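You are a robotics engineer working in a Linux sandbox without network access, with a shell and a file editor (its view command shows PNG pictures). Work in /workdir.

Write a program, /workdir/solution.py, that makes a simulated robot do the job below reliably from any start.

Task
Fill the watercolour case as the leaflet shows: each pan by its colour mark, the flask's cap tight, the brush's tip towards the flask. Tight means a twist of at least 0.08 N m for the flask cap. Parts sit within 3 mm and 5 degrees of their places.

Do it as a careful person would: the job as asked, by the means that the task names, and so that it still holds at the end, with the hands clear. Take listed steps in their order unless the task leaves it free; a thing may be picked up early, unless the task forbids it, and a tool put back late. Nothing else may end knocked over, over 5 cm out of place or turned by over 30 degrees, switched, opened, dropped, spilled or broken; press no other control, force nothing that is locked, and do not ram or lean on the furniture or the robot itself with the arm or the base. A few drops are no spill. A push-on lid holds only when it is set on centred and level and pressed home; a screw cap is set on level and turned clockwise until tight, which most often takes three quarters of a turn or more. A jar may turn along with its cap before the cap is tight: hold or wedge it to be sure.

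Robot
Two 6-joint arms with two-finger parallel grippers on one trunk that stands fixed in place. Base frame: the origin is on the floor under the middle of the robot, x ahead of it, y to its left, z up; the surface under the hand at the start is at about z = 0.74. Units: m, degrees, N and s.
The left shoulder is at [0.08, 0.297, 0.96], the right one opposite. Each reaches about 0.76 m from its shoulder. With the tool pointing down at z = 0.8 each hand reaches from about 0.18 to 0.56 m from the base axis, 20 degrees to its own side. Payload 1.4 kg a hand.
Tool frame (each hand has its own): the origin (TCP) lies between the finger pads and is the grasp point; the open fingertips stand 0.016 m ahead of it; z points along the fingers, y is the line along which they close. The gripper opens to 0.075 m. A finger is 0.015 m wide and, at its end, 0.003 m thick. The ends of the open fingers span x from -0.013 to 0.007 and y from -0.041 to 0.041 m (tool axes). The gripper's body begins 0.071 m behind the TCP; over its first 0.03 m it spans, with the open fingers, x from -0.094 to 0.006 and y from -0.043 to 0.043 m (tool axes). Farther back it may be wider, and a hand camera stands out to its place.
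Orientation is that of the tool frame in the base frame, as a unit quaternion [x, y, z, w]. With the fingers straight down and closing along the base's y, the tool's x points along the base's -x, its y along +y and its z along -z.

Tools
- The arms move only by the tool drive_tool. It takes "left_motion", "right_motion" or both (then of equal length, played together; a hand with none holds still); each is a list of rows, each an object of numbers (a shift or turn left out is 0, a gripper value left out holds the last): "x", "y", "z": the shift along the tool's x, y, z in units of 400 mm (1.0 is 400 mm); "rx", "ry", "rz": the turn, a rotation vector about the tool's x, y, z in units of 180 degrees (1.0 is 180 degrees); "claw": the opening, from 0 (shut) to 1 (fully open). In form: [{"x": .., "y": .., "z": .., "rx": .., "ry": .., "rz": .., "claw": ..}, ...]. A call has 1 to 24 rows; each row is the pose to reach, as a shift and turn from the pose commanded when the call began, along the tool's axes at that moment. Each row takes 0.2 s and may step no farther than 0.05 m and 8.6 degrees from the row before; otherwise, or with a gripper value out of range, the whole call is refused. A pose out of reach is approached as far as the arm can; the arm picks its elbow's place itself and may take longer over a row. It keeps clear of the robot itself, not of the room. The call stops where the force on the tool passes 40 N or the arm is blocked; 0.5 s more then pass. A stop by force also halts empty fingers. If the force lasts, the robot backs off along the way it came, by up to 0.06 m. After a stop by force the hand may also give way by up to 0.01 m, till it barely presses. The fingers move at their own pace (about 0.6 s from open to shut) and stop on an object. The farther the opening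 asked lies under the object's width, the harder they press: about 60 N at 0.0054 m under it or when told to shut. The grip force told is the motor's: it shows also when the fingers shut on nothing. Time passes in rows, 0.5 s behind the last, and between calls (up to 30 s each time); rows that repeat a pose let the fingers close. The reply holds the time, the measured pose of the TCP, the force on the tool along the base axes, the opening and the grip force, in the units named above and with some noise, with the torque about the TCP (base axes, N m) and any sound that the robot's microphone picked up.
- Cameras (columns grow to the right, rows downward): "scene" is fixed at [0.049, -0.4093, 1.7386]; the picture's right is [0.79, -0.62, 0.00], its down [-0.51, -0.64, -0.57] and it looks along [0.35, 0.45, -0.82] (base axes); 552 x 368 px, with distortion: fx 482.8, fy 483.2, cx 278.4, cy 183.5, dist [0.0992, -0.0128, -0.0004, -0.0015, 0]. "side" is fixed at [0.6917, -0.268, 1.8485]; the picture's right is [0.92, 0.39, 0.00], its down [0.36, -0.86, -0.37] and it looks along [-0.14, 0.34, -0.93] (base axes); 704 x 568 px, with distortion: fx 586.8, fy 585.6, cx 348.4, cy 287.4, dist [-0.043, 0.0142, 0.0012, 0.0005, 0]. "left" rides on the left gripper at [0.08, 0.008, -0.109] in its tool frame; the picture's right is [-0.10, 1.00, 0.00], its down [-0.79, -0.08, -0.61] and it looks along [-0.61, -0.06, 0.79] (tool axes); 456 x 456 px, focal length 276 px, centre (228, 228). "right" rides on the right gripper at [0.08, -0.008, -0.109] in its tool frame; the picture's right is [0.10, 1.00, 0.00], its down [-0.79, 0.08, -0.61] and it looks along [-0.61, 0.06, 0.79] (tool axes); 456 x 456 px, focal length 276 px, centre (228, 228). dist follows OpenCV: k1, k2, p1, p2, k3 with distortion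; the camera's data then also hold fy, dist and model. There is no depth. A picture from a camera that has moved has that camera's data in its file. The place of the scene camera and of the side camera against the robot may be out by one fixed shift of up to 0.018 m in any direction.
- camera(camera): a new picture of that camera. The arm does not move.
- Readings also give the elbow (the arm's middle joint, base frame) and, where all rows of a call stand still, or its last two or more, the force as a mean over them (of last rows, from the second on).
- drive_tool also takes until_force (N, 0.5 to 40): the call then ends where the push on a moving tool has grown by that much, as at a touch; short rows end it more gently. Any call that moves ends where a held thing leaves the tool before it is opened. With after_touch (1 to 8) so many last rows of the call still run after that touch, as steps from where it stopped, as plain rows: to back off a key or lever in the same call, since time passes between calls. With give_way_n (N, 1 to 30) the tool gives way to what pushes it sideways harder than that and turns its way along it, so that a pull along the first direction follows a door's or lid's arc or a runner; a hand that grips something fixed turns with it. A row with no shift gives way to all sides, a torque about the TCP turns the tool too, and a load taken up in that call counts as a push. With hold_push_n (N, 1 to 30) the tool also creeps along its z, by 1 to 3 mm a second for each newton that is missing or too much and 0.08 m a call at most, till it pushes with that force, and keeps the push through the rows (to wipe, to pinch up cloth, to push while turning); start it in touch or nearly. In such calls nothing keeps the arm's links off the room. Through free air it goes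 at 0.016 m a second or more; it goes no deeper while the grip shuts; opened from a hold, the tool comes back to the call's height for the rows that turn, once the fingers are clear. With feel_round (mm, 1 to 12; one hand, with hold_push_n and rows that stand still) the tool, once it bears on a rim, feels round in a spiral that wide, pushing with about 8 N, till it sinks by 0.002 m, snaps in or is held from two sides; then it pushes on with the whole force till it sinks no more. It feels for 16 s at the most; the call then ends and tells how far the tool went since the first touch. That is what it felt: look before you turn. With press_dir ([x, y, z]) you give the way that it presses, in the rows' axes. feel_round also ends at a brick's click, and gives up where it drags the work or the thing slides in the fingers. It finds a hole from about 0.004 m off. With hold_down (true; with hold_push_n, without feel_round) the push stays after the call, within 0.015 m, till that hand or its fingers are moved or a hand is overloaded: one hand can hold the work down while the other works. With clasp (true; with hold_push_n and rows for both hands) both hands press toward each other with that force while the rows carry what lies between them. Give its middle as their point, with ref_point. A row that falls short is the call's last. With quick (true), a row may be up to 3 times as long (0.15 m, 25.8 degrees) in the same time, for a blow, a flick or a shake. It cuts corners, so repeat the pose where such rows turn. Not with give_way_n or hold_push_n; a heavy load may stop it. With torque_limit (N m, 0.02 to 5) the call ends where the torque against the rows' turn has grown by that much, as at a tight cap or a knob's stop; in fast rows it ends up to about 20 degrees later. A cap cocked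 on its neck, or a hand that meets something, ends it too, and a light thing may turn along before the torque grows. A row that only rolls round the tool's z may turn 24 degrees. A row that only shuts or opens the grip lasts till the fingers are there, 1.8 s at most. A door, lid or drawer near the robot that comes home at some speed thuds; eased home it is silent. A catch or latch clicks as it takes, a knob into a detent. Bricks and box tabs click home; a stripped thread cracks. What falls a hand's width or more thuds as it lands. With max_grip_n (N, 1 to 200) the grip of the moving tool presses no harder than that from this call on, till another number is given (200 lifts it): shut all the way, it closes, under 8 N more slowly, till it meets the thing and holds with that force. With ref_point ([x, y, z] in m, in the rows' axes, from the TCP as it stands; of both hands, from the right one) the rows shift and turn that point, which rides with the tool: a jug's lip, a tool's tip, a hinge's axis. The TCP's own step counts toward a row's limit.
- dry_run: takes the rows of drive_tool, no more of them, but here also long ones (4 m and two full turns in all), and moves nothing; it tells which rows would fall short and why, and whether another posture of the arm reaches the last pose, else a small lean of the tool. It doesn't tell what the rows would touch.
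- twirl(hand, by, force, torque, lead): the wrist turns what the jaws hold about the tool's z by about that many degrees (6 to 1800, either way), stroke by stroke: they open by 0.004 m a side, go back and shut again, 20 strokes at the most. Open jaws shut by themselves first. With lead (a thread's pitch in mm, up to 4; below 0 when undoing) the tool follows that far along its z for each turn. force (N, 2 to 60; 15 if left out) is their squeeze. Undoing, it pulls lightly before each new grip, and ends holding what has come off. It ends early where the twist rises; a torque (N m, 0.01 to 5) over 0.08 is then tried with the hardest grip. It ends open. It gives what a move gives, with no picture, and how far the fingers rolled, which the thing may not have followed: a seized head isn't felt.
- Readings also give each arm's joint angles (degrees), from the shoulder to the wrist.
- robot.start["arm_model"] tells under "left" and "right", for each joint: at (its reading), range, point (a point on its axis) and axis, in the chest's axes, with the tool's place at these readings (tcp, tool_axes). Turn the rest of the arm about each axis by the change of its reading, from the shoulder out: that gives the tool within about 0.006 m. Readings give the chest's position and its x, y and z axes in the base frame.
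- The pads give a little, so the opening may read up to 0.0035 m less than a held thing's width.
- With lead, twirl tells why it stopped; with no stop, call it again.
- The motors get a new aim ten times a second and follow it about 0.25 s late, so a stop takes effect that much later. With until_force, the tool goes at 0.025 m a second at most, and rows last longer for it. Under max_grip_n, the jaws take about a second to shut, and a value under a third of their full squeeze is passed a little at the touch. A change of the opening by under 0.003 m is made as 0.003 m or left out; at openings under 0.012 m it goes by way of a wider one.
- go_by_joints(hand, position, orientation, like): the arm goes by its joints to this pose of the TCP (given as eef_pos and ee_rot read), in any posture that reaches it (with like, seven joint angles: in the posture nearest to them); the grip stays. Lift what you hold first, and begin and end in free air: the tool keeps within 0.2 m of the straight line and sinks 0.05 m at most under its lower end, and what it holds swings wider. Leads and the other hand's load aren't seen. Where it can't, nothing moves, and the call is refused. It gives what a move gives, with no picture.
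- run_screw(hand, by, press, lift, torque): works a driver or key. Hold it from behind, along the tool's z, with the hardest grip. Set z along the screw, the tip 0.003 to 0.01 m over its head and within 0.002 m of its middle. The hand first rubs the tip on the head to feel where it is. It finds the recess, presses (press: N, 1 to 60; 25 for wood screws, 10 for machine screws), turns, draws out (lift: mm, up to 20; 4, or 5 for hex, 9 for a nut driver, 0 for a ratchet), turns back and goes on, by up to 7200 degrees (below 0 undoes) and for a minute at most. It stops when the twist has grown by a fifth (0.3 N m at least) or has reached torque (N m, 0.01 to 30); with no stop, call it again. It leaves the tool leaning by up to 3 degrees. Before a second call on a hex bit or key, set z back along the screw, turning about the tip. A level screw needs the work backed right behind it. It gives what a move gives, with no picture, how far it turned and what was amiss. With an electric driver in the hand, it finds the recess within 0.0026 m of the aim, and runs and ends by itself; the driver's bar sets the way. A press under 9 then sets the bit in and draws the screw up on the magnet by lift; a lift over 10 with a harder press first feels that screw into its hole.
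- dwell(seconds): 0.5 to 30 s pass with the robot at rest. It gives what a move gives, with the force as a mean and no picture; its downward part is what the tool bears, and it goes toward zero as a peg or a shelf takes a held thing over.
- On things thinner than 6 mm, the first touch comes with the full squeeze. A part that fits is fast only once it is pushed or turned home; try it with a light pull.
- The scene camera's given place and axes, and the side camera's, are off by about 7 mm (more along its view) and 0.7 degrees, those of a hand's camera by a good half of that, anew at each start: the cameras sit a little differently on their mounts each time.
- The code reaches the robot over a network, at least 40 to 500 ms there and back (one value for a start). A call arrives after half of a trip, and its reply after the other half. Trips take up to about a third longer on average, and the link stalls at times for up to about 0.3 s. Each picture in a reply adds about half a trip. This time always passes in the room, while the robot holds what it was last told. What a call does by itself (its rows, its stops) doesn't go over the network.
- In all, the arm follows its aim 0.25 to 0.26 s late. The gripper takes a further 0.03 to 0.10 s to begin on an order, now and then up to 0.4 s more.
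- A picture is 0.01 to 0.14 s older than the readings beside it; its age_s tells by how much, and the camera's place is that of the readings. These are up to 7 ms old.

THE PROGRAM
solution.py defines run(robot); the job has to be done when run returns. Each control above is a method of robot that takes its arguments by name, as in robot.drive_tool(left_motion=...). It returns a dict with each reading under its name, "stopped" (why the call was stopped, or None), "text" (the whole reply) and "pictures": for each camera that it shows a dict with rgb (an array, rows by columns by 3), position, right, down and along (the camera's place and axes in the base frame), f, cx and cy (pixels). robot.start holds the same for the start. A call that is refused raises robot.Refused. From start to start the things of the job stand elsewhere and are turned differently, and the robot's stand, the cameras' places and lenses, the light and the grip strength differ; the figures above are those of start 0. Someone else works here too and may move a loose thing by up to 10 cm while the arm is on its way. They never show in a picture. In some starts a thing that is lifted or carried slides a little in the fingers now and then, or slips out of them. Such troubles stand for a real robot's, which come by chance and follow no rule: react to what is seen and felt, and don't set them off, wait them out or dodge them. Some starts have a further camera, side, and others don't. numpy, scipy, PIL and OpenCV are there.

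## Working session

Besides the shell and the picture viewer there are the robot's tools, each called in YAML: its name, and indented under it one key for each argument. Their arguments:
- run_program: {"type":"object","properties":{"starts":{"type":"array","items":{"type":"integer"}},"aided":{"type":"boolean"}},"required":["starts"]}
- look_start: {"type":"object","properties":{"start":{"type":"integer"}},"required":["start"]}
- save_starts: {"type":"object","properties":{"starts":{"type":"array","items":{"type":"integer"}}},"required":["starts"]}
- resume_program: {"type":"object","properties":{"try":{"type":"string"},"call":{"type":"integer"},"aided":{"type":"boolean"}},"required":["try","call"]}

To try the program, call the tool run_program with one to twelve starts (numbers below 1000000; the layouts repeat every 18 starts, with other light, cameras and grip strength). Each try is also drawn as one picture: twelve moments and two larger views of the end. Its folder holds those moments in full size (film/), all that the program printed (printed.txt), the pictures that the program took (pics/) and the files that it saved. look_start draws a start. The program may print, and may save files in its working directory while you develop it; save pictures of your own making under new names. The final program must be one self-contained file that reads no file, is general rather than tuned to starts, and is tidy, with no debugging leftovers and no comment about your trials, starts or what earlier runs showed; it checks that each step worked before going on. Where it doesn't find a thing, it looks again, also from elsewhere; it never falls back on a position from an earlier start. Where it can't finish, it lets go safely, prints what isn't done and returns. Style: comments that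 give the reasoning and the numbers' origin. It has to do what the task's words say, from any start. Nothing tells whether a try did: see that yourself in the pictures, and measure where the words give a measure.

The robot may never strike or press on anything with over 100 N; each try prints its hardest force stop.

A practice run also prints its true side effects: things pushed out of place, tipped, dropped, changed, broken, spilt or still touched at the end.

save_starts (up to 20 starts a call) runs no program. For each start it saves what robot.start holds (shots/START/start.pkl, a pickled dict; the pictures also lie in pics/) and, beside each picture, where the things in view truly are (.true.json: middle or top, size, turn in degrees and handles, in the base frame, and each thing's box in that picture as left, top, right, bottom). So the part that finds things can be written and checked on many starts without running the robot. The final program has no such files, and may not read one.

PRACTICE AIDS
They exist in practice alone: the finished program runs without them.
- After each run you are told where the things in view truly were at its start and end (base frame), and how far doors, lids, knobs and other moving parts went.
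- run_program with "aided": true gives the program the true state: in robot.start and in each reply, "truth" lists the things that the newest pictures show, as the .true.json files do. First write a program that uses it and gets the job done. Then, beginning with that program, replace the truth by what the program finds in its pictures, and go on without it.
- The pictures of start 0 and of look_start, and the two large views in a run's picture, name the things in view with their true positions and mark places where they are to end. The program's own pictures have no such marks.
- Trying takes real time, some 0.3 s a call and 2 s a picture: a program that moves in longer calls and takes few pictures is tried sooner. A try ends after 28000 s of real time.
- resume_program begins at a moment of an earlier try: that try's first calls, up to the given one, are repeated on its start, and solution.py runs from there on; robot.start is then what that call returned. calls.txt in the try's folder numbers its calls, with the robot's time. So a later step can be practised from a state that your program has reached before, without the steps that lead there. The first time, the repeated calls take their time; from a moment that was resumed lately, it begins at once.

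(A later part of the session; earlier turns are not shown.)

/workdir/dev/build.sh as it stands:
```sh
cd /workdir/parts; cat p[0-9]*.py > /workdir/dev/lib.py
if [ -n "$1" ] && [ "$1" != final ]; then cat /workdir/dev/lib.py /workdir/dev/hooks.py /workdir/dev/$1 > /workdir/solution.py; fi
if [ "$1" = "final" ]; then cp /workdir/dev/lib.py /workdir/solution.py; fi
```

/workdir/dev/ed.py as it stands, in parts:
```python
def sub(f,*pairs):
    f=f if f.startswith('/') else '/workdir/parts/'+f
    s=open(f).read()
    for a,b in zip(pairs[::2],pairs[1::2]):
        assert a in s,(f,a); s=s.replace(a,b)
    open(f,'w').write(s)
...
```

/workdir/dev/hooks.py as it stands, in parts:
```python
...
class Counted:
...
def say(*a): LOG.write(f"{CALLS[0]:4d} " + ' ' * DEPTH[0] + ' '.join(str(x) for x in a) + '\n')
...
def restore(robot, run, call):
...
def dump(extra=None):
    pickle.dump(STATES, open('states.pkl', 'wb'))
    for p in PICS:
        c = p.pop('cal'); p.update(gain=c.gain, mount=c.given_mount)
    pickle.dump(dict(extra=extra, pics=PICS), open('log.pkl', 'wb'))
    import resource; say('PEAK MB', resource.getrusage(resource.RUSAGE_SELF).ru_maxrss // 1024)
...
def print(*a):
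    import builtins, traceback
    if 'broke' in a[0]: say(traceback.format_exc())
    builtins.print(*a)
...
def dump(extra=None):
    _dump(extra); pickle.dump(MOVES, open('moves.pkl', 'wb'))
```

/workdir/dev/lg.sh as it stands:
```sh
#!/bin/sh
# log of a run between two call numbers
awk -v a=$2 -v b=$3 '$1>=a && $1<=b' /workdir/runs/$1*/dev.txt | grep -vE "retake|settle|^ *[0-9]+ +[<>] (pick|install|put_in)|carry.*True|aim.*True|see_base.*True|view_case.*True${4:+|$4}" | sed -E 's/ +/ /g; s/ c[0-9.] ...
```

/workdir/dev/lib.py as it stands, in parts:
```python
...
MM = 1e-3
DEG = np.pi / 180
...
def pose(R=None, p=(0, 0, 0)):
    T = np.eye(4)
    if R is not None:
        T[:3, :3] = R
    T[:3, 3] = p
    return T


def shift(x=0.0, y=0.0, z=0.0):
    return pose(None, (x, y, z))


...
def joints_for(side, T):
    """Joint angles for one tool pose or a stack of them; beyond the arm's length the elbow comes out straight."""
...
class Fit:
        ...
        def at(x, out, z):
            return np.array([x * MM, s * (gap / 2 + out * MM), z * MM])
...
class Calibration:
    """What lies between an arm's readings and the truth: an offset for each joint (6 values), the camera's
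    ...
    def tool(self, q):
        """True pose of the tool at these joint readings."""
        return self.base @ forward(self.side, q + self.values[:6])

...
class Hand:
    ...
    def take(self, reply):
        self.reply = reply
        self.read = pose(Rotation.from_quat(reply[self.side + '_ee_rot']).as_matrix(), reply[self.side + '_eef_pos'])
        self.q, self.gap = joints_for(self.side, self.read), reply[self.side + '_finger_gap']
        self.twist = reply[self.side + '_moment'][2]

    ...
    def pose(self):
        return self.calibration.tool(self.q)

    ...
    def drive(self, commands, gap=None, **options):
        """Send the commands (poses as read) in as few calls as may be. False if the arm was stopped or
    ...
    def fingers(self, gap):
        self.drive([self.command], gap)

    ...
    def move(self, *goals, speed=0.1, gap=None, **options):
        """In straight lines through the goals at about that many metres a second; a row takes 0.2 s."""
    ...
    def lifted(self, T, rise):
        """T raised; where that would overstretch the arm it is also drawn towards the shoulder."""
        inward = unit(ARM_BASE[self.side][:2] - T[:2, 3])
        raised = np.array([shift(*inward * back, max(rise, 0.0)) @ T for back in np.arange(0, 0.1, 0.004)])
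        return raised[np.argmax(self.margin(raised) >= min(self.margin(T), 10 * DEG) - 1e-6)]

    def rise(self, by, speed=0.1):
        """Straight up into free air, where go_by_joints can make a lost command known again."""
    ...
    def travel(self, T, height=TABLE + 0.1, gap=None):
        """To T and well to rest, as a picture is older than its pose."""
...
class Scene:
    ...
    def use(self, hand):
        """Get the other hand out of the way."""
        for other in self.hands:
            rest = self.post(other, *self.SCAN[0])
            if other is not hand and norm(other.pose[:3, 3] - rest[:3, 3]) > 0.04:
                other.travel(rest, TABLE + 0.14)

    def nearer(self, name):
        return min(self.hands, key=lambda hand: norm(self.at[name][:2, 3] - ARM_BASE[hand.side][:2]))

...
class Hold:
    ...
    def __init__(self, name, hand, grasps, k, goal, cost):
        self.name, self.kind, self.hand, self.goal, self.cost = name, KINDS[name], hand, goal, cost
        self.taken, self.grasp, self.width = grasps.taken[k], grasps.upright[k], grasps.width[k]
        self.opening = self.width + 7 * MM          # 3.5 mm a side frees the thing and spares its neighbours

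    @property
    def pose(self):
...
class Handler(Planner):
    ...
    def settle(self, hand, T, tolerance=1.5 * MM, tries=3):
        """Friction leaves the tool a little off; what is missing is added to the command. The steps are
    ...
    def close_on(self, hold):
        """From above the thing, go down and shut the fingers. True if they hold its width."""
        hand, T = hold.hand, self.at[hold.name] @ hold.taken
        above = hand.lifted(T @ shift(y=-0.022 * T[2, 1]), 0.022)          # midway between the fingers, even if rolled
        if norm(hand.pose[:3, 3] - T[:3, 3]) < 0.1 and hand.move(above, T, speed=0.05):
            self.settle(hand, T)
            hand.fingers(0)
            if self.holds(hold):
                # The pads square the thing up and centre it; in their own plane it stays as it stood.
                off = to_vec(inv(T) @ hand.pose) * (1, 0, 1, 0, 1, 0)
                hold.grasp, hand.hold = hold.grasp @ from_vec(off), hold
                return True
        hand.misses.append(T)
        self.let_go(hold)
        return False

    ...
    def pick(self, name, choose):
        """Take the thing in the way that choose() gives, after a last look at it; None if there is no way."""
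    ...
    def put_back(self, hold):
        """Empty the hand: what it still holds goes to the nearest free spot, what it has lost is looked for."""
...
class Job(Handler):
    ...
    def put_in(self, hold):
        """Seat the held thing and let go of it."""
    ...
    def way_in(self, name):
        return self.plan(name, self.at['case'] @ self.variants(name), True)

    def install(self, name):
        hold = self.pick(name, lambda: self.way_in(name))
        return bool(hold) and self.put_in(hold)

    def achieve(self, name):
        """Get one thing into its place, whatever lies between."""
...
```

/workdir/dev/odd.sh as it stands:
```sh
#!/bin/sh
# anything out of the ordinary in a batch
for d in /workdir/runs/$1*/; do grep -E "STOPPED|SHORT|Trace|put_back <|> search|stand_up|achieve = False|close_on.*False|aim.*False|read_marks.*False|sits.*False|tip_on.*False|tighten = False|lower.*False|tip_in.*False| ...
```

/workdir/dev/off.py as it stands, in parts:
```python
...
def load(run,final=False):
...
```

```bash
cd /workdir; sh dev/odd.sh 062
```

```text
062_start167: 83 close_on case; 268 sits brown; 386 STOPPED drive_tool; 410 sits brush; 412 sits brush; 414 sits brush; 442 sits brush; 444 sits brush; 446 sits brush;
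062_start168: 149 see insert; 244 tip_in purple; 439 STOPPED drive_tool; 447 STOPPED drive_tool; 478 sits yellow;
062_start169: 379 STOPPED drive_tool; 386 STOPPED drive_tool;
062_start170: 79 search insert; 236 see brown; 356 STOPPED drive_tool; 384 STOPPED drive_tool; 391 STOPPED drive_tool; 417 sits brush; 419 sits brush; 421 sits brush;
062_start171: 167 lower insert; 422 STOPPED drive_tool; 434 STOPPED drive_tool;
062_start182: 241 search insert; 270 lower insert; 286 lower insert; 292 aim insert; 292 put_back insert; 380 sits red; 495 tip_in flask; 501 tip_in flask; 505 tip_in flask; 511 tip_in flask; 512 put_back flask; 546 see cap; 546 see cap; 546 search cap; 596 STOPPED drive_tool; 620 STOPPED drive_tool; 629 STOPPED drive_tool; 661 sits yellow; 661 sits cap;
```

```bash
cd /workdir; sh dev/lg.sh 062_start167 392 479 "sits p[0-9]+ (yellow|orange|red|purple|blue|green|brown|black)" 170; echo; sh dev/lg.sh 062_start170 398 445 "sits p[0-9]+ (yellow|orange|red|purple|blue|green|brown|black)" 170
```

```text
 392 sits p82 cap = True fit35/0.83 [-0.1 -0.1 -0. 0.1 -0.2 0. ] true(439,-126,50,156,t0)
 392 < tighten = True 
 392 < achieve = True 
 392 CHECKPOINT achieve ('cap',) t=798.0 cpu=54
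 392 > achieve brush
 394 see p83 brush 20.0m 209.4m = True (673.5,-238.5,18.8,-80.0)true(671,-235,12,-79,t0)
 399 close_on <brush right w10 l30 g9.0> = True 
 400 see_held <brush right w10 l30 g9.0> p84 = True [ 2.7 -0.3 0.6 -0. 0.3 0. ]
 403 see_held <brush right w10 l30 g9.0> p85 = True [-3.1 -0.2 -0.3 -0.1 7.7 0.2]
 405 see_held <brush right w10 l30 g9.0> p86 = True [-0. 0. 0. -0. -0. -0.]
 407 lower <brush right w10 l30 g9.0> (358.5,-17.3,24.2,-93.3) 0 = True [-0.2 -0. 3.2 -0. -0.2 -0. ]
 410 sits p87 brush = False fit46/0.64 [-1.5 -0.3 0.1 0. 0.2 0.4] true(356,-15,17,-93,t36)
 412 sits p88 brush = False fit71/0.99 [-3.6 -0. -0. -0. 0.1 0.1] true(356,-15,17,-93,t36)
 414 sits p89 brush = False fit51/0.71 [-1.1 -0.1 0.2 0. 0.3 -0.2] true(356,-15,17,-93,t36)
 422 see_askew p91 brush 15.0m 261.8m = True brush(357.8,-14.6,22.0,-92.9)t1true(356,-15,17,-93,t36)
 426 close_on <brush left w10 l0 g9.0> = True 
 427 see_held <brush left w10 l0 g9.0> p92 = True [ 0.8 0.3 -1.3 -0. -0.1 -0.1]
 430 see_held <brush left w10 l0 g9.0> p93 = True [-0. -0. 0. -0. -0. 0.]
 439 lower <brush left w10 l0 g9.0> (357.3,-18.1,22.8,-92.9) 0 = True [ 0.9 1.3 -0.2 0.5 -0.5 -0.2]
 442 sits p94 brush = False fit71/0.99 [ 2.9 -0.4 -0.2 0.1 0. -0.3] true(356,-21,17,-93,t36)
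 444 sits p95 brush = False fit70/0.97 [ 3. -0.1 -0.3 0. -0.5 -0.3] true(356,-21,17,-93,t36)
 446 sits p96 brush = False fit70/0.97 [ 3.1 -0.4 -0.5 0. 0.1 -0.3] true(356,-21,17,-93,t36)
 454 see_askew p98 brush 15.0m 261.8m = True brush(357.4,-20.5,22.6,-93.2)t0true(356,-21,17,-93,t36)
 457 close_on <brush left w10 l0 g9.0> = True 
 458 see_held <brush left w10 l0 g9.0> p99 = True [ 0.1 0.4 -0.4 0. -0.3 0.4]
 461 see_held <brush left w10 l0 g9.0> p100 = True [-0. 0. 0. 0. -0. -0.]
 471 lower <brush left w10 l0 g9.0> (358.9,-16.9,22.6,-92.7) 0 = True [-1.1 0. 1.1 -0.4 0.4 -0.3]
 474 sits p101 brush = True fit71/0.99 [-0.2 -0.3 0. -0. -0.1 -0.1] true(356,-18,17,-93,t36)
 474 < achieve = True 
 474 CHECKPOINT achieve ('brush',) t=935.2 cpu=57
 474 > inspect
 478 sits p102 cap = True fit40/0.91 [ 0. -0.2 -0.1 -0.1 -0.2 0. ] true(439,-126,50,156,t0)
 478 sits p102 brush = True fit69/0.96 [-0.5 -0.2 -0. -0. -0.2 -0. ] true(356,-18,17,-93,t36)
 478 < inspect = None 
 479 PEAK MB 403

 400 sits p86 cap = True fit35/0.88 [-0.3 -0.2 0.1 -0.1 -0.1 0. ] true(502,-237,50,149,t0)
 400 < tighten = True 
 400 < achieve = True 
 400 CHECKPOINT achieve ('cap',) t=753.5 cpu=59
 400 > achieve brush
 403 see p87 brush 20.0m 209.4m = True (591.3,-367.1,18.0,-90.1)true(590,-364,12,-90,t0)
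 408 close_on <brush right w10 l10 g8.6> = True 
 409 see_held <brush right w10 l10 g8.6> p88 = True [ 2.1 -0.2 -0.5 0. 0.3 0. ]
 412 see_held <brush right w10 l10 g8.6> p89 = True [-0. 0.1 -0. 0. 0. 0. ]
 414 lower <brush right w10 l10 g8.6> (411.1,-136.2,23.4,-88.6) 0 = True [-0. 0.2 0.5 -0.1 0.1 0. ]
 417 sits p90 brush = False fit71/0.99 [ 2. 0.2 0.3 0. -0.2 -0.3] true(412,-138,18,-89,t16)
 419 sits p91 brush = False fit61/0.95 [ 2. 0.5 0.4 -0. -0.2 -0.2] true(412,-138,18,-89,t16)
 421 sits p92 brush = False fit62/0.95 [ 2.2 0.4 -0.2 0. 0.1 -0.3] true(412,-138,18,-89,t16)
 425 see_askew p94 brush 15.0m 261.8m = True brush(411.1,-138.1,24.8,-88.5)t1true(412,-138,18,-89,t16)
 430 close_on <brush right w10 l0 g8.8> = True 
 431 see_held <brush right w10 l0 g8.8> p95 = True [ 1.4 0. -0. -0. 0.3 0. ]
 434 see_held <brush right w10 l0 g8.8> p96 = True [-0. -0. 0. -0. -0. 0.]
 439 lower <brush right w10 l0 g8.8> (411.1,-136.9,23.4,-88.7) 0 = True [-0.3 0.2 0.9 0.1 -0.2 -0. ]
 442 sits p97 brush = True fit69/0.96 [ 1.3 -0.2 0.2 -0. -0.4 -0.4] true(411,-137,18,-89,t18)
 442 < achieve = True 
 442 CHECKPOINT achieve ('brush',) t=810.0 cpu=60
 442 > inspect
 444 sits p98 cap = True fit42/0.95 [-0. 0.1 -0. 0.2 0.1 -0. ] true(502,-237,50,149,t0)
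 444 sits p98 brush = True fit70/0.97 [ 1.2 -0. 0.3 0. -0.5 -0.4] true(411,-137,18,-89,t18)
 444 < inspect = None 
 445 PEAK MB 406
```

```bash
cd /workdir; awk '$1>=254 && $1<=335' runs/062_start182/dev.txt | grep -vE "settle|carry" | sed -E 's/ +/ /g' | cut -c1-150; echo; awk '$1>=484 && $1<=632' runs/062_start182/dev.txt | grep -vE "settle|carry" | sed -E 's/ +/ /g' | cut -c1-150
```

```text
 254 see_held <insert left w24 lean25 c2.8 gap23.1> p93 = True [-0. -0.1 0. -0. -0. 0. ]
 254 see_base p93 (-30.0,18.0,-727.6,0.0) = False (367.7,-92.0,0.0,65.3)true(369,-92,0,65,t0)
 256 see_base p94 (-30.0,18.0,-727.6,0.0) = False (367.7,-92.0,0.0,65.3)true(369,-92,0,65,t0)
 258 see_base p95 (-30.0,18.0,-727.6,0.0) = True (365.2,-92.9,-0.1,65.2)true(369,-92,0,65,t0)
 260 see_held <insert left w24 lean25 c2.8 gap23.1> p96 = True [-0. -0. -0. -0. -0. 0.]
 260 see_base p96 (-30.0,18.0,-727.6,0.0) = True (367.5,-95.2,-2.3,65.4)true(369,-92,0,65,t0)
 260 aim <insert left w24 lean25 c2.8 gap23.1> (-30.0,18.0,-727.6,0.0) 29.6m = True 
 270 lower <insert left w24 lean25 c2.8 gap23.1> (338.7,-114.9,10.1,65.4) 0 = False [-5.6 -6. 11.8 -1.5 1.2 -0.2]
 272 see_held <insert left w24 lean25 c2.8 gap23.1> p97 = True [-0.4 -0. -0. -0.1 1.1 0. ]
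 272 see_base p97 (-30.0,18.0,-727.6,0.0) = False (367.5,-95.2,-2.3,65.4)true(369,-92,0,65,t0)
 274 see_base p98 (-30.0,18.0,-727.6,0.0) = True (366.3,-97.5,-3.7,65.3)true(369,-92,0,65,t0)
 276 see_held <insert left w24 lean25 c2.8 gap23.1> p99 = True [-0. -0. -0. -0. 0. 0.]
 276 see_base p99 (-30.0,18.0,-727.6,0.0) = False (366.3,-97.5,-3.7,65.3)true(369,-92,0,65,t0)
 276 aim <insert left w24 lean25 c2.8 gap23.1> (-30.0,18.0,-727.6,0.0) 29.6m = True 
 286 lower <insert left w24 lean25 c2.8 gap23.1> (337.5,-117.2,8.7,65.3) 1 = False [-3.8 -3.9 13.1 -0.7 0.8 0.1]
 288 see_held <insert left w24 lean25 c2.8 gap23.1> p100 = True [-0.4 -0. -0.1 -0.1 1.1 0. ]
 288 see_base p100 (-30.0,18.0,-727.6,0.0) = False (366.3,-97.5,-3.7,65.3)true(369,-92,0,65,t0)
 290 see_base p101 (-30.0,18.0,-727.6,0.0) = False (366.3,-97.5,-3.7,65.3)true(369,-92,0,65,t0)
 292 see_base p102 (-30.0,18.0,-727.6,0.0) = False (366.3,-97.5,-3.7,65.3)true(369,-92,0,65,t0)
 292 aim <insert left w24 lean25 c2.8 gap23.1> (-30.0,18.0,-727.6,0.0) 29.6m = False 
 292 > put_back <insert left w24 lean25 c2.8 gap23.1>
 294 see_held <insert left w24 lean25 c2.8 gap23.1> p103 = True [-0. 0. 0. 0. 0. -0.]
 297 < put_back = None 
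 297 < put_in = False 
 297 < install = False 
 301 view_case right = True (365.6,-90.6,0.0,65.5)true(369,-92,0,65,t0)
 301 > install insert
 301 > pick insert 
 304 see p105 insert 20.0m 209.4m = True (328.3,239.3,-1.9,89.9)true(330,238,0,90,t0)
 308 close_on <insert left w8 lean15 c0.5 gap7.2> = True 
 309 see_held <insert left w8 lean15 c0.5 gap7.2> p106 = True [-0.1 0.3 0.4 -0.3 0.2 0.2]
 310 < pick = <insert left w8 lean15 c0.5 gap7.2> 
 310 > put_in <insert left w8 lean15 c0.5 gap7.2>
 312 see_held <insert left w8 lean15 c0.5 gap7.2> p107 = True [ 0. 0. -0. -0. -0.1 -0.1]
 312 see_base p107 (-30.0,18.0,-727.6,0.0) = True (368.2,-91.7,-0.4,65.4)true(369,-92,0,65,t0)
 312 aim <insert left w8 lean15 c0.5 gap7.2> (-30.0,18.0,-727.6,0.0) 29.6m = True 
 321 lower <insert left w8 lean15 c0.5 gap7.2> (339.3,-111.5,12.0,65.4) 0 = True [-0.8 -0.3 -0.1 -0.2 -0.1 -0.1]
 324 see_base p108 (-30.0,18.0,-727.6,0.0) = True (367.9,-92.2,0.2,65.3)true(369,-92,0,65,t0)
 324 sits p108 insert = True fit437/1.00 [-0.4 -0.4 -0.5 0.2 0.1 0.2] true(340,-112,12,65,t0)
 324 read_marks p108 = None True
 324 < put_in = True 
 324 < install = True 
 324 < achieve = True 
 324 CHECKPOINT achieve ('insert',) t=628.1 cpu=88
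 324 > achieve yellow
 324 > install yellow
 324 > pick yellow 
 328 see p109 yellow 20.0m 209.4m = True (433.0,-281.8,0.8,83.9)true(434,-282,0,-96,t0)
 332 close_on <yellow right w21 lean0 c0.8 gap19.8> = True 
 333 see_held <yellow right w21 lean0 c0.8 gap19.8> p110 = True [ 0.1 -0.1 0.4 -1. -0. -0.2]
 334 < pick = <yellow right w21 lean0 c0.8 gap19.8> 
 334 > put_in <yellow right w21 lean0 c0.8 gap19.8>

 484 see p142 flask 20.0m 209.4m = True (660.1,-281.8,0.6,3.9)true(656,-284,0,94,t0)
 486 close_on <flask right w32 lean25 c2.5 gap31.2> = True 
 487 see_held <flask right w32 lean25 c2.5 gap31.2> p143 = False [-0. 0. 0. 0. 0. 0.]
 488 < pick = <flask right w32 lean25 c2.5 gap31.2> 
 488 > put_in <flask right w32 lean25 c2.5 gap31.2>
 490 see_held <flask right w32 lean25 c2.5 gap31.2> p144 = True [-1. 0.3 -7.3 -0.3 0.3 -0. ]
 490 see_base p144 (88.0,30.0,-727.6,-90.0) = True (367.5,-90.8,-0.2,65.2)true(369,-92,0,65,t0)
 490 aim <flask right w32 lean25 c2.5 gap31.2> (88.0,30.0,-727.6,-90.0) 29.5m = True 
 495 tip_in <flask right w32 lean25 c2.5 gap31.2> (377.1,1.7,12.2,-24.8) 0 = False [-3.3 0.2 7.4 0.3 0.7 0.6]
 497 see_held <flask right w32 lean25 c2.5 gap31.2> p145 = True [-0. -0. -0. 0. -0. 0.]
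 497 see_base p145 (88.0,30.0,-727.6,-90.0) = True (367.3,-90.2,0.1,65.3)true(369,-92,0,65,t0)
 497 aim <flask right w32 lean25 c2.5 gap31.2> (88.0,30.0,-727.6,-90.0) 29.5m = True 
 501 tip_in <flask right w32 lean25 c2.5 gap31.2> (376.8,2.3,12.5,-24.7) 1 = False [-2.2 0.6 7.2 0. 0.5 0.5]
 503 see_held <flask right w32 lean25 c2.5 gap31.2> p146 = True [-0. -0. 0. 0. -0. 0.]
 503 see_base p146 (88.0,30.0,-727.6,-90.0) = True (367.9,-90.6,0.3,65.3)true(369,-92,0,65,t0)
 503 aim <flask right w32 lean25 c2.5 gap31.2> (88.0,30.0,-727.6,-90.0) 29.5m = True 
 505 tip_in <flask right w32 lean25 c2.5 gap31.2> (377.5,1.9,12.7,-24.7) 2 = False [-1.7 -0.2 6.8 0. -0.3 0.7]
 507 see_held <flask right w32 lean25 c2.5 gap31.2> p147 = True [-0. 0. 0. -0. 0. -0.]
 507 see_base p147 (88.0,30.0,-727.6,-90.0) = True (368.0,-91.2,0.1,65.1)true(369,-92,0,65,t0)
 507 aim <flask right w32 lean25 c2.5 gap31.2> (88.0,30.0,-727.6,-90.0) 29.5m = True 
 511 tip_in <flask right w32 lean25 c2.5 gap31.2> (377.8,1.2,12.5,-24.9) 3 = False [ 0.7 0.9 10. -0.6 -1.5 0.7]
 512 > put_back <flask right w32 lean25 c2.5 gap31.2>
 514 see_held <flask right w32 lean25 c2.5 gap31.2> p148 = True [-0. -0. -0. 0. -0. 0.]
 517 < put_back = None 
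 517 < put_in = False 
 517 < install = False 
 519 view_case right = True (366.1,-91.5,0.0,65.3)true(369,-92,0,65,t0)
 519 > install flask
 519 > pick flask 
 522 see p150 flask 20.0m 209.4m = True (451.2,82.2,-1.0,30.9)true(452,79,0,121,t0)
 527 close_on <flask left w32 lean0 c0.0 gap31.2> = True 
 528 see_held <flask left w32 lean0 c0.0 gap31.2> p151 = True [-0.7 -0.2 0.1 -0. 0.5 0. ]
 529 < pick = <flask left w32 lean0 c0.0 gap31.2> 
 529 > put_in <flask left w32 lean0 c0.0 gap31.2>
 533 see_held <flask left w32 lean0 c0.0 gap31.2> p152 = True [ 0. 0. -0. -0. -0. -0.]
 533 see_base p152 (88.0,30.0,-727.6,180.0) = True (365.5,-91.1,-1.8,65.1)true(369,-92,0,65,t0)
 533 aim <flask left w32 lean0 c0.0 gap31.2> (88.0,30.0,-727.6,180.0) 29.5m = True 
 538 tip_in <flask left w32 lean0 c0.0 gap31.2> (375.3,1.4,10.6,-114.9) 0 = True [-1.7 2.3 0.7 0.5 0.7 0.1]
 541 see_base p153 (88.0,30.0,-727.6,0.0) = True (367.0,-89.8,-0.8,65.4)true(369,-92,0,65,t0)
 541 sits p153 flask = True fit83/0.99 [-0.2 -0.1 0.4 -0.1 0.5 0.4] true(378,1,12,-24,t0)
 541 < put_in = True 
 541 < install = True 
 541 < achieve = True 
 541 CHECKPOINT achieve ('flask',) t=1011.5 cpu=94
 541 > achieve cap
 541 > install cap
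 541 > pick cap 
 546 see p154 cap 20.0m 209.4m = False (544.9,-423.1,-0.0,-3.0)true(566,-493,0,15,t0)
 546 see p154 cap 130.0m 3141.6m = False (544.9,-423.1,-0.0,-3.0)true(566,-493,0,15,t0)
 546 > search cap
 548 see p155 cap 160.0m 3141.6m = True (567.0,-494.8,0.2,5.4)true(566,-493,0,15,t0)
 548 < search = True 
 551 see p156 cap 20.0m 209.4m = True (566.8,-493.9,0.4,0.2)true(566,-493,0,15,t0)
 554 close_on <cap right w29 lean0 c3.1 gap27.3> = True 
 555 see_held <cap right w29 lean0 c3.1 gap27.3> p157 = True [-0.3 -1.2 -0.5 0.2 -0. 0. ]
 556 < pick = <cap right w29 lean0 c3.1 gap27.3> 
 556 > put_in <cap right w29 lean0 c3.1 gap27.3>
 559 see_held <cap right w29 lean0 c3.1 gap27.3> p158 = True [-0. 0.1 0.1 -0. -0. 0. ]
 559 see_base p158 (88.0,30.0,-689.6,180.0) = True (366.0,-89.4,-0.6,65.6)true(369,-92,0,65,t0)
 559 aim <cap right w29 lean0 c3.1 gap27.3> (88.0,30.0,-689.6,180.0) 28.0m = True 
 566 tip_on <cap right w29 lean0 c3.1 gap27.3> (375.1,3.1,49.8,-114.4) 0 = True [-0.7 0.7 6.2 -0.2 0.3 -0.1]
 566 > tighten
 573 twist right way18(375.1,3.1,72.3,0.0) = False 0.05 0.0279
 577 twist right way18(375.1,3.1,72.3,0.0) = False 0.02 0.0276
 581 twist right way18(375.1,3.1,72.3,0.0) = False 0.06 0.0276
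 585 twist right way18(375.1,3.1,72.3,0.0) = False 0.03 0.0276
 589 twist right way18(375.1,3.1,72.3,0.0) = False 0.07 0.0276
 596 STOPPED drive_tool stopped in row 13 (right hand): the torque grew by the amount asked; the commanded pose is now the measured one
 602 twist right way18(375.1,3.1,72.3,0.0) = True 0.07 0.0276
 607 twist right way18(375.1,3.1,74.3,0.0) = False 0.06 0.0276
 613 twist right way18(375.1,3.1,74.3,0.0) = False 0.04 0.0273
 620 STOPPED drive_tool stopped in row 9 (right hand): the torque grew by the amount asked; the commanded pose is now the measured one
 622 twist right way18(375.1,3.1,74.3,0.0) = True 0.11 0.0276
 629 STOPPED drive_tool stopped in row 3 (right hand): the torque grew by the amount asked; the commanded pose is now the measured one
 632 twist right way18(375.1,3.1,74.3,0.0) = True 0.1 0.0273
```

```bash
cd /workdir/dev; awk '$1>=483 && $1<=490' ../runs/062_start182/dev.txt | cut -c1-150; cat > t51.py <<'E'
from lib import *
import pickle,sys
np.set_printoptions(precision=1,suppress=True,linewidth=200)
run=sys.argv[1]
D=pickle.load(open(f'../runs/{run}/log.pkl','rb'))['pics']
ims=[]
for k in map(int,sys.argv[3:]):
    p=D[k]; c=Calibration(p['side'],p['mount']); c.values=p['values']
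    t=p['truth']; t=t['things'] if isinstance(t,dict) else t
    t=[x for x in t if x['name'].endswith(sys.argv[2])]
    T=c.tool(p['q']); print(k,T[:3,3]*1e3,p['q']/DEG, p['at'][sys.argv[2]][:3,3]*1e3,[(x['centre'],x['foot_top_z'],x['tilt']) for x in t])
M=pickle.load(open(f'../runs/{run}/moves.pkl','rb'))
for m in M:
    if 482<=m.get('call',0)<=489: print(m['call'],m['side'],m['q0']/DEG,m['path'][-1]/DEG,m['cmd']/DEG,m['q']/DEG,m['rest'])
E
python t51.py 062_start182 flask 142 143 144 145 148; sed -n 9,30p ../parts/p2_vision.py; cat off.py | head -40
```

```text
 484     see p142 flask 20.0m 209.4m = True (660.1,-281.8,0.6,3.9)true(656,-284,0,94,t0)
 485     settle right (655.5,-282.1,35.6,3.9) = 18.5m [ -7.3  -0.  -17. ]
 486     close_on <flask right w32 lean25 c2.5 gap31.2> = True 
 487     see_held <flask right w32 lean25 c2.5 gap31.2> p143 = False [-0.  0.  0.  0.  0.  0.]
 488   < pick = <flask right w32 lean25 c2.5 gap31.2> 
 488   > put_in <flask right w32 lean25 c2.5 gap31.2>
 489     carry <flask right w32 lean25 c2.5 gap31.2> (377.2,0.3,40.9,-24.6) = True 
 490     see_held <flask right w32 lean25 c2.5 gap31.2> p144 = True [-1.   0.3 -7.3 -0.3  0.3 -0. ]
 490     see_base p144 (88.0,30.0,-727.6,-90.0) = True (367.5,-90.8,-0.2,65.2)true(369,-92,0,65,t0)
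 490     aim <flask right w32 lean25 c2.5 gap31.2> (88.0,30.0,-727.6,-90.0) 29.5m = True 
142 [ 649.  -282.2  809.2] [ 1.9 72.9 28.7 52.7  0.2  2.2] [ 656.  -282.2  737.9] [([0.656, -0.284, 0.764], [0.74, 0.788], 0)]
143 [ 652.4 -281.9  769.1] [ 1.9 75.5 32.7 45.9  0.1  1.9] [ 660.1 -281.8  740.6] [([0.659, -0.284, 0.771], [0.747, 0.796], 1)]
144 [367.4   0.3 804.7] [ 48.7  39.4  91.   41.4 -23.1 -71.6] [373.4  -2.8 776. ] [([0.377, -0.005, 0.807], [0.783, 0.832], 1)]
145 [369.3   4.7 801.5] [ 48.9  40.4  89.9  41.3 -23.  -72. ] [374.2  -3.5 783.3] [([0.38, -0.001, 0.803], [0.779, 0.828], 1)]
148 [439.5  76.4 780.7] [ 46.5  56.3  67.1  31.8  -7.5 -15.2] [447.5  80.4 759.6] [([0.45, 0.079, 0.783], [0.758, 0.807], 1)]
483 right [-50.5   3.5  95.5  78.8  -1.4   1. ] [ 1.8 72.2 28.2 53.   0.3  2.3] [ 1.8 72.9 28.7 52.6  0.3  2.3] [ 1.9 72.9 28.8 52.7  0.3  2.3] 3
485 right [ 1.9 72.9 28.8 52.7  0.3  2.3] [ 1.9 75.5 31.3 46.7  0.1  2. ] [ 1.9 76.2 31.8 46.3  0.1  1.9] [ 1.9 76.2 33.3 45.6  0.2  1.8] 1
488 right [ 1.8 76.  31.7 46.6  0.3  2. ] [ 1.8 75.4 27.1 51.7  0.3  2. ] [ 1.8 75.4 26.6 52.1  0.3  2. ] [ 1.8 75.3 27.  52.   0.2  2. ] 1
489 right [ 1.8 75.3 27.  52.   0.2  2. ] [ 48.8  39.   90.5  41.3 -23.4 -71.9] [ 48.8  39.7  91.   41.  -23.4 -71.9] [ 48.8  39.3  91.1  41.2 -23.  -71.5] 3
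class Picture:
    """One camera picture with its lens; points are given in the camera's own frame."""

    def __init__(self, data, calibration=None):
        self.raw = np.asarray(data['rgb'])
        axes = np.array([data['right'], data['down'], data['along']], float).T
        self.given = pose(Rotation.from_matrix(axes).as_matrix(), data['position'])
        self.focal = np.array([data['f'], data.get('fy', data['f'])], float)
        self.centre = np.array([data['cx'], data['cy']], float) - 0.5     # pixel middles are whole numbers here
        self.dist = np.array(data.get('dist', np.zeros(5)), float)
        self.clear = np.ones(self.raw.shape[:2], np.uint8)               # 0 where the robot hides the view
        self._channels, self.calibration = {}, calibration
        if calibration:
            self.q = joints_for(calibration.side, self.given @ inv(calibration.given_mount))

    @property
    def T(self):
        """The camera's true pose, as well as it is known by now."""
        return self.calibration.tool(self.q) @ self.calibration.mount

    def rgb(self):
from lib import *
import pickle,m,time,glob
np.set_printoptions(linewidth=200,suppress=True,precision=2)
MD=np.repeat((1e3,1/DEG),3)
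def load(run,final=False):
    f=glob.glob(f'/workdir/runs/{run}*/log.pkl')[0]
    D=pickle.load(open(f,'rb')); out=[]
    last={e['side']:e['values'] for e in D['pics']}
    for k,e in enumerate(D['pics']):
        c=Calibration(e['side'],e['mount']); c.values=last[e['side']] if final else e['values']; c.values=c.values if len(c.values)==17 else np.r_[c.values[:12],0,0,c.values[12],0,0]; c.fingers=final or e.get('fingers'); c.views=[None]*7 if c.fingers else []; c.gain=e.get('gain',np.ones(3))
        G=e['given']; p=Picture(dict(rgb=e['rgb'] if 'rgb' in e else cv2.imdecode(e['jpg'],1),right=G[:3,0],down=G[:3,1],along=G[:3,2],position=G[:3,3],f=276.2,cx=228,cy=228),c)
        p.clear=np.unpackbits(e['clear']).reshape(456,456).copy(); p.gap=e['gap']; p.number=k; p.at=e.get('at'); p.placed=e.get('placed'); p.truth=e.get('truth'); out.append(p)
    return out,D['extra']
def show(ps,items=None,scale=.75,cols=5,crop=(0,0,456,320),gain=1.3,out='/tmp/v.png'):
    ims=[]
    for k,p in enumerate(ps):
        im=m.overlay(p,items[k] if items else [],scale,crop); im=np.clip(im*float(gain),0,255).astype(np.uint8)
        cv2.putText(im,str(p.number),(4,16),0,.5,(0,255,255),1); ims.append(im)
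    m.mont(ims,out,cols)
```

```bash
cd /workdir/runs/062_start182; ls; grep -nE "^ *(48[2-9])[ :]" calls.txt | cut -c1-400; sed -n 480,489p calls.txt | cut -c1-300; sed -n 392,400p ../061_start164/calls.txt | cut -c1-300
```

```text
calls.txt
dev.txt
film
film.png
log.pkl
moves.pkl
pics
printed.txt
solution.py
states.pkl
482:482 904.4 s drive_tool
483:483 906.4 s drive_tool
484:484 906.5 s camera
485:485 910.3 s drive_tool
486:486 911.8 s drive_tool
487:487 911.9 s camera
488:488 915.2 s drive_tool
489:489 919.5 s drive_tool
480 898.0 s drive_tool
481 899.8 s drive_tool
482 904.4 s drive_tool
483 906.4 s drive_tool
484 906.5 s camera
485 910.3 s drive_tool
486 911.8 s drive_tool
487 911.9 s camera
488 915.2 s drive_tool
489 919.5 s drive_tool
392 829.4 s drive_tool
393 834.2 s drive_tool
394 836.5 s drive_tool
395 836.9 s camera
396 839.1 s drive_tool
397 840.4 s drive_tool
398 840.7 s camera
399 842.5 s drive_tool
400 847.0 s drive_tool
```

```bash
cd /workdir/dev; grep CHECKPOINT ../runs/062_start182/dev.txt | tail -5; cat > x18.py <<'E'
def run(robot):
    robot = Counted(robot)
    job = restore(robot, '062_start182', CHECK)
    hold = job.way_in('flask'); hand = hold.hand; job.use(hand)
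    T = job.at['flask'] @ hold.taken
    def rep(tag): say(tag, (hand.pose[:3, 3] - T[:3, 3]) * 1e3, 'cmd-read', (hand.command[:3, 3] - hand.read[:3, 3]) * 1e3, 'cmd', joints_for('right', hand.command) / DEG, 'q', hand.q / DEG, hand.reply['right_joint angles'], hand.reply['right_ft_force'], hand.reply['t'])
    for variant in range(3):
        hand.travel(hand.lifted(T, job.HOVER), gap=0.054); rep('hover')
        above = hand.lifted(T, 0.022)
        hand.move(above, T, speed=0.05); rep('down')
        if variant == 0:
            for k in range(3): hand.drive([hand.command] * 2); rep('still')
            hand.take(robot.dwell(seconds=2)); rep('dwell')
            hand.fingers(0.04); rep('fingers')
            hand.fingers(0.054); rep('fingers')
        if variant == 1:
            hand.fingers(0.04); rep('fingers')
            hand.take(robot.dwell(seconds=2)); rep('dwell')
            hand.fingers(0.054); rep('fingers')
        if variant == 2:
            for k in range(5):
                miss = T[:3, 3] - hand.pose[:3, 3]
                hand.drive([shift(*0.6 * miss) @ hand.command] * 2); rep('settle')
            hand.fingers(0); rep('shut')
            hand.take(robot.dwell(seconds=2)); rep('dwell')
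            hand.fingers(0.054)
        hand.rise(0.05)
    dump()
E
```

```text
 463 CHECKPOINT achieve ('brown',) t=859.2 cpu=92
 479 CHECKPOINT achieve ('black',) t=893.0 cpu=93
 541 CHECKPOINT achieve ('flask',) t=1011.5 cpu=94
 636 CHECKPOINT achieve ('cap',) t=1212.9 cpu=95
 659 CHECKPOINT achieve ('brush',) t=1255.2 cpu=96
```

```bash
cd /workdir/dev; sed -i 's/CHECK)/479)/' x18.py; sh build.sh x18.py
```

```text
(no output)
```

resume_program:
  try: "062_start182"
  call: 479
  aided: true

```text
start 182: the program ran to its end; ended at 958 s after 29 calls; force stops 0; side effects: none; picture: runs/063_start182/film.png
truly, at the start (base frame, m): watercolour case middle [0.708, -0.102, 0.752], turned 19.0 degrees; pan insert middle [0.726, 0.266, 0.751], turned -176.0 degrees; paint pan middle [0.434, -0.282, 0.747], turned -96.0 degrees; paint pan middle [0.389, -0.007, 0.747], turned 66.0 degrees; paint pan middle [0.562, 0.121, 0.747], turned -52.0 degrees; paint pan middle [0.504, -0.489, 0.747], turned 92.0 degrees; paint pan middle [0.434, -0.117, 0.747], turned 0.0 degrees; paint pan middle [0.514, -0.215, 0.747], turned -25.0 degrees; paint pan middle [0.564, -0.294, 0.747], turned -110.0 degrees; paint pan middle [0.457, 0.125, 0.747], turned 175.0 degrees; water flask middle [0.656, -0.284, 0.764], turned 94.0 degrees; wash brush middle [0.77, -0.344, 0.757], turned -116.0 degrees; flask cap middle [0.546, -0.422, 0.747], turned 16.0 degrees
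truly, at the end (base frame, m): watercolour case middle [0.369, -0.092, 0.752], turned 65.0 degrees; pan insert middle [0.34, -0.111, 0.763], turned 65.0 degrees; paint pan middle [0.295, -0.15, 0.759], turned -115.0 degrees; paint pan middle [0.31, -0.117, 0.759], turned 65.0 degrees; paint pan middle [0.325, -0.085, 0.759], turned -115.0 degrees; paint pan middle [0.34, -0.052, 0.759], turned 65.0 degrees; paint pan middle [0.34, -0.171, 0.759], turned 66.0 degrees; paint pan middle [0.355, -0.138, 0.759], turned 66.0 degrees; paint pan middle [0.371, -0.106, 0.759], turned -114.0 degrees; paint pan middle [0.386, -0.073, 0.759], turned -115.0 degrees; water flask middle [0.66, -0.284, 0.764], turned 93.0 degrees; wash brush middle [0.77, -0.344, 0.757], turned -116.0 degrees; flask cap middle [0.546, -0.422, 0.747], turned 16.0 degrees; brush rest middle [0.773, -0.336, 0.748], turned -116.0 degrees; leaflet middle [0.974, -0.114, 0.873], turned -90.0 degrees
```

```bash
cd /workdir; cat runs/063*/dev.txt | sed -E 's/ +/ /g' | cut -c1-260
```

```text
 483 hover [-0.9 0.7 42.5] cmd-read [-1.4 -0.7 -6.8] cmd [ 1.8 72.9 28.7 52.6 0.3 2.3] q [ 1.9 72.1 29. 52.5 0.3 2.3] [1.9, 71.9, 0.0, 29.5, 52.2, 89.7, -2.3] [0.5, -0.4, 0.9] 906.4
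 484 down [ -3.8 0.1 -10.6] cmd-read [ 0.6 -0.2 1.4] cmd [ 1.8 73.8 37.2 43.3 0.3 2.3] q [ 1.8 73.7 37.8 42.9 0.5 2.3] [1.8, 73.7, 0.0, 37.7, 43.0, 89.6, -2.3] [3.5, -0.9, 0.1] 910.2
 485 still [ -3.9 0.1 -10.6] cmd-read [ 0.7 -0.2 1.4] cmd [ 1.8 73.8 37.2 43.3 0.3 2.3] q [ 1.8 73.6 37.9 42.8 0.5 2.3] [1.8, 73.7, 0.0, 37.7, 43.0, 89.6, -2.3] [2.6, -0.1, -0.3] 911.2
 486 still [ -3.9 0.1 -10.7] cmd-read [ 0.7 -0.2 1.5] cmd [ 1.8 73.8 37.2 43.3 0.3 2.3] q [ 1.8 73.6 37.9 42.8 0.5 2.3] [1.8, 73.7, 0.0, 37.7, 43.0, 89.6, -2.3] [2.3, -0.2, 0.5] 912.3
 487 still [ -3.9 0.1 -10.7] cmd-read [ 0.7 -0.2 1.5] cmd [ 1.8 73.8 37.2 43.3 0.3 2.3] q [ 1.8 73.6 37.9 42.8 0.5 2.3] [1.8, 73.7, 0.0, 37.7, 43.0, 89.6, -2.3] [3.3, -0.4, -0.4] 913.3
 488 dwell [ -4. -0. -10.8] cmd-read [ 0.8 -0.1 1.6] cmd [ 1.8 73.8 37.2 43.3 0.3 2.3] q [ 1.8 73.9 37.4 43.2 0.3 2.3] [1.8, 73.7, 0.0, 37.7, 43.0, 89.6, -2.3] [2.8, -0.6, 0.4] 915.9
 489 fingers [-3.4 0.4 -7.5] cmd-read [ 0.2 -0.5 -1.7] cmd [ 1.8 73.8 37.2 43.3 0.3 2.3] q [ 1.8 73.7 37.1 43.6 0.5 2.3] [1.9, 73.6, 0.0, 37.2, 43.5, 89.7, -2.3] [-4.3, -0.6, -0.4] 916.9
 490 fingers [-3.1 0.5 -6.5] cmd-read [-0.1 -0.6 -2.7] cmd [ 1.8 73.8 37.2 43.3 0.3 2.3] q [ 1.8 73.8 36.6 43.9 0.5 2.3] [1.9, 73.7, 0.0, 36.9, 43.7, 89.7, -2.3] [1.4, -0.5, -0.6] 918.4
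 492 hover [-3.9 0.6 32.2] cmd-read [ 1.6 -0.6 3.6] cmd [ 1.8 72.9 28.7 52.6 0.3 2.3] q [ 1.9 72.9 29.5 52.3 0.2 2.3] [1.9, 73.0, 0.0, 29.2, 52.5, 89.7, -2.3] [5.3, 0.0, -0.4] 925.2
 493 down [-1.1 0.3 -2.9] cmd-read [-2.1 -0.4 -6.3] cmd [ 1.8 73.8 37.2 43.3 0.3 2.3] q [ 1.8 73.4 36.8 43.6 0.3 2.3] [1.8, 73.4, 0.0, 36.7, 43.7, 89.7, -2.3] [-0.8, -0.6, 0.9] 928.8
 494 fingers [-2.1 0.9 -5.3] cmd-read [-1.1 -1. -3.9] cmd [ 1.8 73.8 37.2 43.3 0.3 2.3] q [ 1.9 73.2 37.6 43. 0.3 2.3] [1.9, 73.5, 0.0, 37.1, 43.3, 89.7, -2.3] [1.3, 0.4, 0.3] 929.9
 495 dwell [-2.2 0.9 -5.4] cmd-read [-1. -1. -3.8] cmd [ 1.8 73.8 37.2 43.3 0.3 2.3] q [ 1.9 73.5 37.1 43.4 0.3 2.3] [1.9, 73.5, 0.0, 37.1, 43.3, 89.7, -2.3] [1.5, 0.2, 0.2] 932.5
 496 fingers [-1.8 0.8 -4.6] cmd-read [-1.4 -0.9 -4.6] cmd [ 1.8 73.8 37.2 43.3 0.3 2.3] q [ 1.9 73.7 36.5 43.8 0.3 2.4] [1.9, 73.5, 0.0, 36.8, 43.7, 89.7, -2.3] [-6.7, -0.5, 0.8] 933.5
 498 hover [-2. -0.1 41. ] cmd-read [-0.3 0.1 -5.2] cmd [ 1.8 72.9 28.7 52.6 0.3 2.3] q [ 1.8 72.3 28.8 52.9 0.3 2.5] [1.8, 72.4, 0.0, 28.8, 52.8, 89.7, -2.4] [-3.2, 0.8, -0.2] 940.3
 499 down [ -5.6 0.1 -13.1] cmd-read [ 2.3 -0.2 4. ] cmd [ 1.8 73.8 37.2 43.3 0.3 2.3] q [ 1.8 74. 37.7 43.2 0.4 2.4] [1.9, 73.9, 0.0, 37.7, 43.1, 89.7, -2.4] [4.4, -0.1, 0.0] 944.0
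 500 settle [2.7 0.4 7. ] cmd-read [-2.5 -0.5 -8.5] cmd [ 1.8 75.4 32.3 46.7 0.3 2.3] q [ 1.9 73.7 34.1 45.4 0.2 2.3] [1.9, 73.6, 0.0, 34.2, 45.3, 89.7, -2.4] [-3.8, 0.0, 0.5] 945.0
 501 settle [ 1.5 -0.1 2.7] cmd-read [-2.9 -0.3 -8.4] cmd [ 1.8 74.6 34.8 44.9 0.3 2.3] q [ 1.8 74. 34.3 45.2 0.2 2.4] [1.8, 73.8, 0.0, 34.7, 45.0, 89.7, -2.4] [0.9, -0.4, 1.0] 946.0
 502 settle [ -5. -0.4 -10. ] cmd-read [2.6 0.1 2.9] cmd [ 1.8 74.2 36.1 44.1 0.3 2.3] q [ 1.8 74. 36.9 43.9 0.4 2.5] [1.8, 74.0, 0.0, 36.8, 43.9, 89.7, -2.4] [-6.2, 0.4, -0.5] 947.0
 503 settle [4. 0.2 6.8] cmd-read [-3.2 -0.3 -8.1] cmd [ 1.8 75.7 31.5 47.1 0.3 2.3] q [ 1.8 74.2 33.1 45.8 0.2 2.3] [1.8, 74.3, 0.0, 32.9, 45.9, 89.7, -2.4] [-6.5, 0.5, 0.8] 948.1
 504 settle [ -4.8 -0.1 -11.7] cmd-read [ 3.1 -0.1 6.6] cmd [ 1.8 74.4 35.1 44.8 0.3 2.3] q [ 1.8 74.8 35.6 44.6 0.4 2.4] [1.8, 74.8, 0.0, 35.6, 44.6, 89.7, -2.4] [3.5, -0.5, -0.7] 949.1
 505 shut [-1.5 -0. -8. ] cmd-read [-0.2 -0.2 2.8] cmd [ 1.8 74.4 35.1 44.8 0.3 2.3] q [ 1.8 74.5 35.5 44.2 0.3 2.4] [1.8, 74.4, 0.0, 35.7, 44.0, 89.7, -2.4] [6.5, 0.1, 0.4] 950.6
 506 dwell [-1.6 -0. -8. ] cmd-read [-0.1 -0.2 2.8] cmd [ 1.8 74.4 35.1 44.8 0.3 2.3] q [ 1.8 74.5 35.6 44.1 0.3 2.4] [1.8, 74.4, 0.0, 35.8, 44.0, 89.7, -2.4] [6.4, 0.2, 0.0] 953.2
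 508 PEAK MB 99
```

```bash
cd /workdir; for d in runs/04[7-9]* runs/05* runs/06[12]*; do [ -f $d/dev.txt ] && grep -A1 "close_on.*True" $d/dev.txt | grep "see_held.*False" | sed -E "s/ +/ /g; s|^|$(basename $d)|" | cut -c1-100; done; echo; cat runs/05[569]*/dev.txt runs/06[12]*/dev.txt | grep -A1 "close_on.*True" | grep -c see_held; cat runs/05[569]*/dev.txt runs/06[12]*/dev.txt | grep -B1 "close_on" | grep settle | awk '{for(i=1;i<=NF;i++) if($i=="=") {v=$(i+1); sub("m","",v); if (v+0>3.5) print}}' | sed -E 's/ +/ /g' | cut -c1-110
```

```text
061_start164 398 see_held <flask right w32 lean25 c2.5 gap31.2> p103 = False [0. 0. 0. 0. 0. 0.]
062_start182 487 see_held <flask right w32 lean25 c2.5 gap31.2> p143 = False [-0. 0. 0. 0. 0. 0.]

428
 334 settle right (566.1,-255.9,26.2,4.9) = 4.3m [-3.2 -0.1 -2.9]
 445 settle right (714.7,-336.3,27.5,81.5) = 18.0m [ 7.2 1.9 16.4]
 455 settle right (716.4,-339.0,27.3,82.2) = 4.5m [4.1 0.2 1.6]
 343 settle left (449.0,412.2,23.0,0.0) = 3.8m [-3. -0.8 -2.2]
 272 settle right (575.0,-231.1,25.6,-58.6) = 4.2m [2.3 1. 3.3]
 396 settle right (656.1,-281.0,36.8,4.0) = 18.7m [ -7.3 0.1 -17.2]
 126 settle right (342.0,-254.4,25.2,1.5) = 3.7m [-3.3 -0.5 -1.6]
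 485 settle right (655.5,-282.1,35.6,3.9) = 18.5m [ -7.3 -0. -17. ]
```

```bash
cd /workdir/dev; cat > e1.py <<'E'
from ed import *
sub('p7_job.py','''            self.settle(hand, T)
            hand.fingers(0)
''','''            hold.sure = self.settle(hand, T) < 8 * MM          # else the arm may slip on as the fingers shut
            hand.fingers(0)
''')
sub('p6_plan.py','''        self.opening = self.width + 7 * MM          # 3.5 mm a side frees the thing and spares its neighbours
''','''        self.opening = self.width + 7 * MM          # 3.5 mm a side frees the thing and spares its neighbours
        self.sure = False          # whether the grasp is known well enough for a close fit
''')
sub('p8_steps.py','''        hold = self.pick(name, lambda: self.way_in(name))
        return bool(hold) and self.put_in(hold)
''','''        """A grasp at full stretch may come out too unsure; it then serves to bring the thing nearer."""
        hold = self.pick(name, lambda: self.way_in(name))
        if hold and hold.sure:
            return self.put_in(hold)
        if hold:
            self.put_back(hold)
        return False
''')
E
python e1.py; sh build.sh x7.py; awk 'length>120' lib.py; cat > x19.py <<'E'
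def run(robot):
    robot = Counted(robot)
    job = restore(robot, '062_start182', 479)
    job.at['flask'] = shift(0.004, 0, 0) @ job.at['flask']
    try:
        for n in ('flask',): job.achieve(n)
    finally: dump()
E
sh build.sh x19.py
```

```text
(no output)
```

resume_program:
  try: "062_start182"
  call: 479
  aided: true

```text
start 182: the program ran to its end; ended at 964 s after 36 calls; force stops 0; side effects: none; picture: runs/064_start182/film.png
truly, at the start (base frame, m): watercolour case middle [0.708, -0.102, 0.752], turned 19.0 degrees; pan insert middle [0.726, 0.266, 0.751], turned -176.0 degrees; paint pan middle [0.434, -0.282, 0.747], turned -96.0 degrees; paint pan middle [0.389, -0.007, 0.747], turned 66.0 degrees; paint pan middle [0.562, 0.121, 0.747], turned -52.0 degrees; paint pan middle [0.504, -0.489, 0.747], turned 92.0 degrees; paint pan middle [0.434, -0.117, 0.747], turned 0.0 degrees; paint pan middle [0.514, -0.215, 0.747], turned -25.0 degrees; paint pan middle [0.564, -0.294, 0.747], turned -110.0 degrees; paint pan middle [0.457, 0.125, 0.747], turned 175.0 degrees; water flask middle [0.656, -0.284, 0.764], turned 94.0 degrees; wash brush middle [0.77, -0.344, 0.757], turned -116.0 degrees; flask cap middle [0.546, -0.422, 0.747], turned 16.0 degrees
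truly, at the end (base frame, m): watercolour case middle [0.369, -0.092, 0.752], turned 65.0 degrees; pan insert middle [0.34, -0.111, 0.763], turned 65.0 degrees; paint pan middle [0.295, -0.15, 0.759], turned -115.0 degrees; paint pan middle [0.31, -0.117, 0.759], turned 65.0 degrees; paint pan middle [0.325, -0.085, 0.759], turned -115.0 degrees; paint pan middle [0.34, -0.052, 0.759], turned 65.0 degrees; paint pan middle [0.34, -0.171, 0.759], turned 66.0 degrees; paint pan middle [0.355, -0.138, 0.759], turned 66.0 degrees; paint pan middle [0.371, -0.106, 0.759], turned -114.0 degrees; paint pan middle [0.386, -0.073, 0.759], turned -115.0 degrees; water flask middle [0.379, 0.001, 0.776], turned -115.0 degrees; wash brush middle [0.77, -0.344, 0.757], turned -116.0 degrees; flask cap middle [0.546, -0.422, 0.747], turned 16.0 degrees
```

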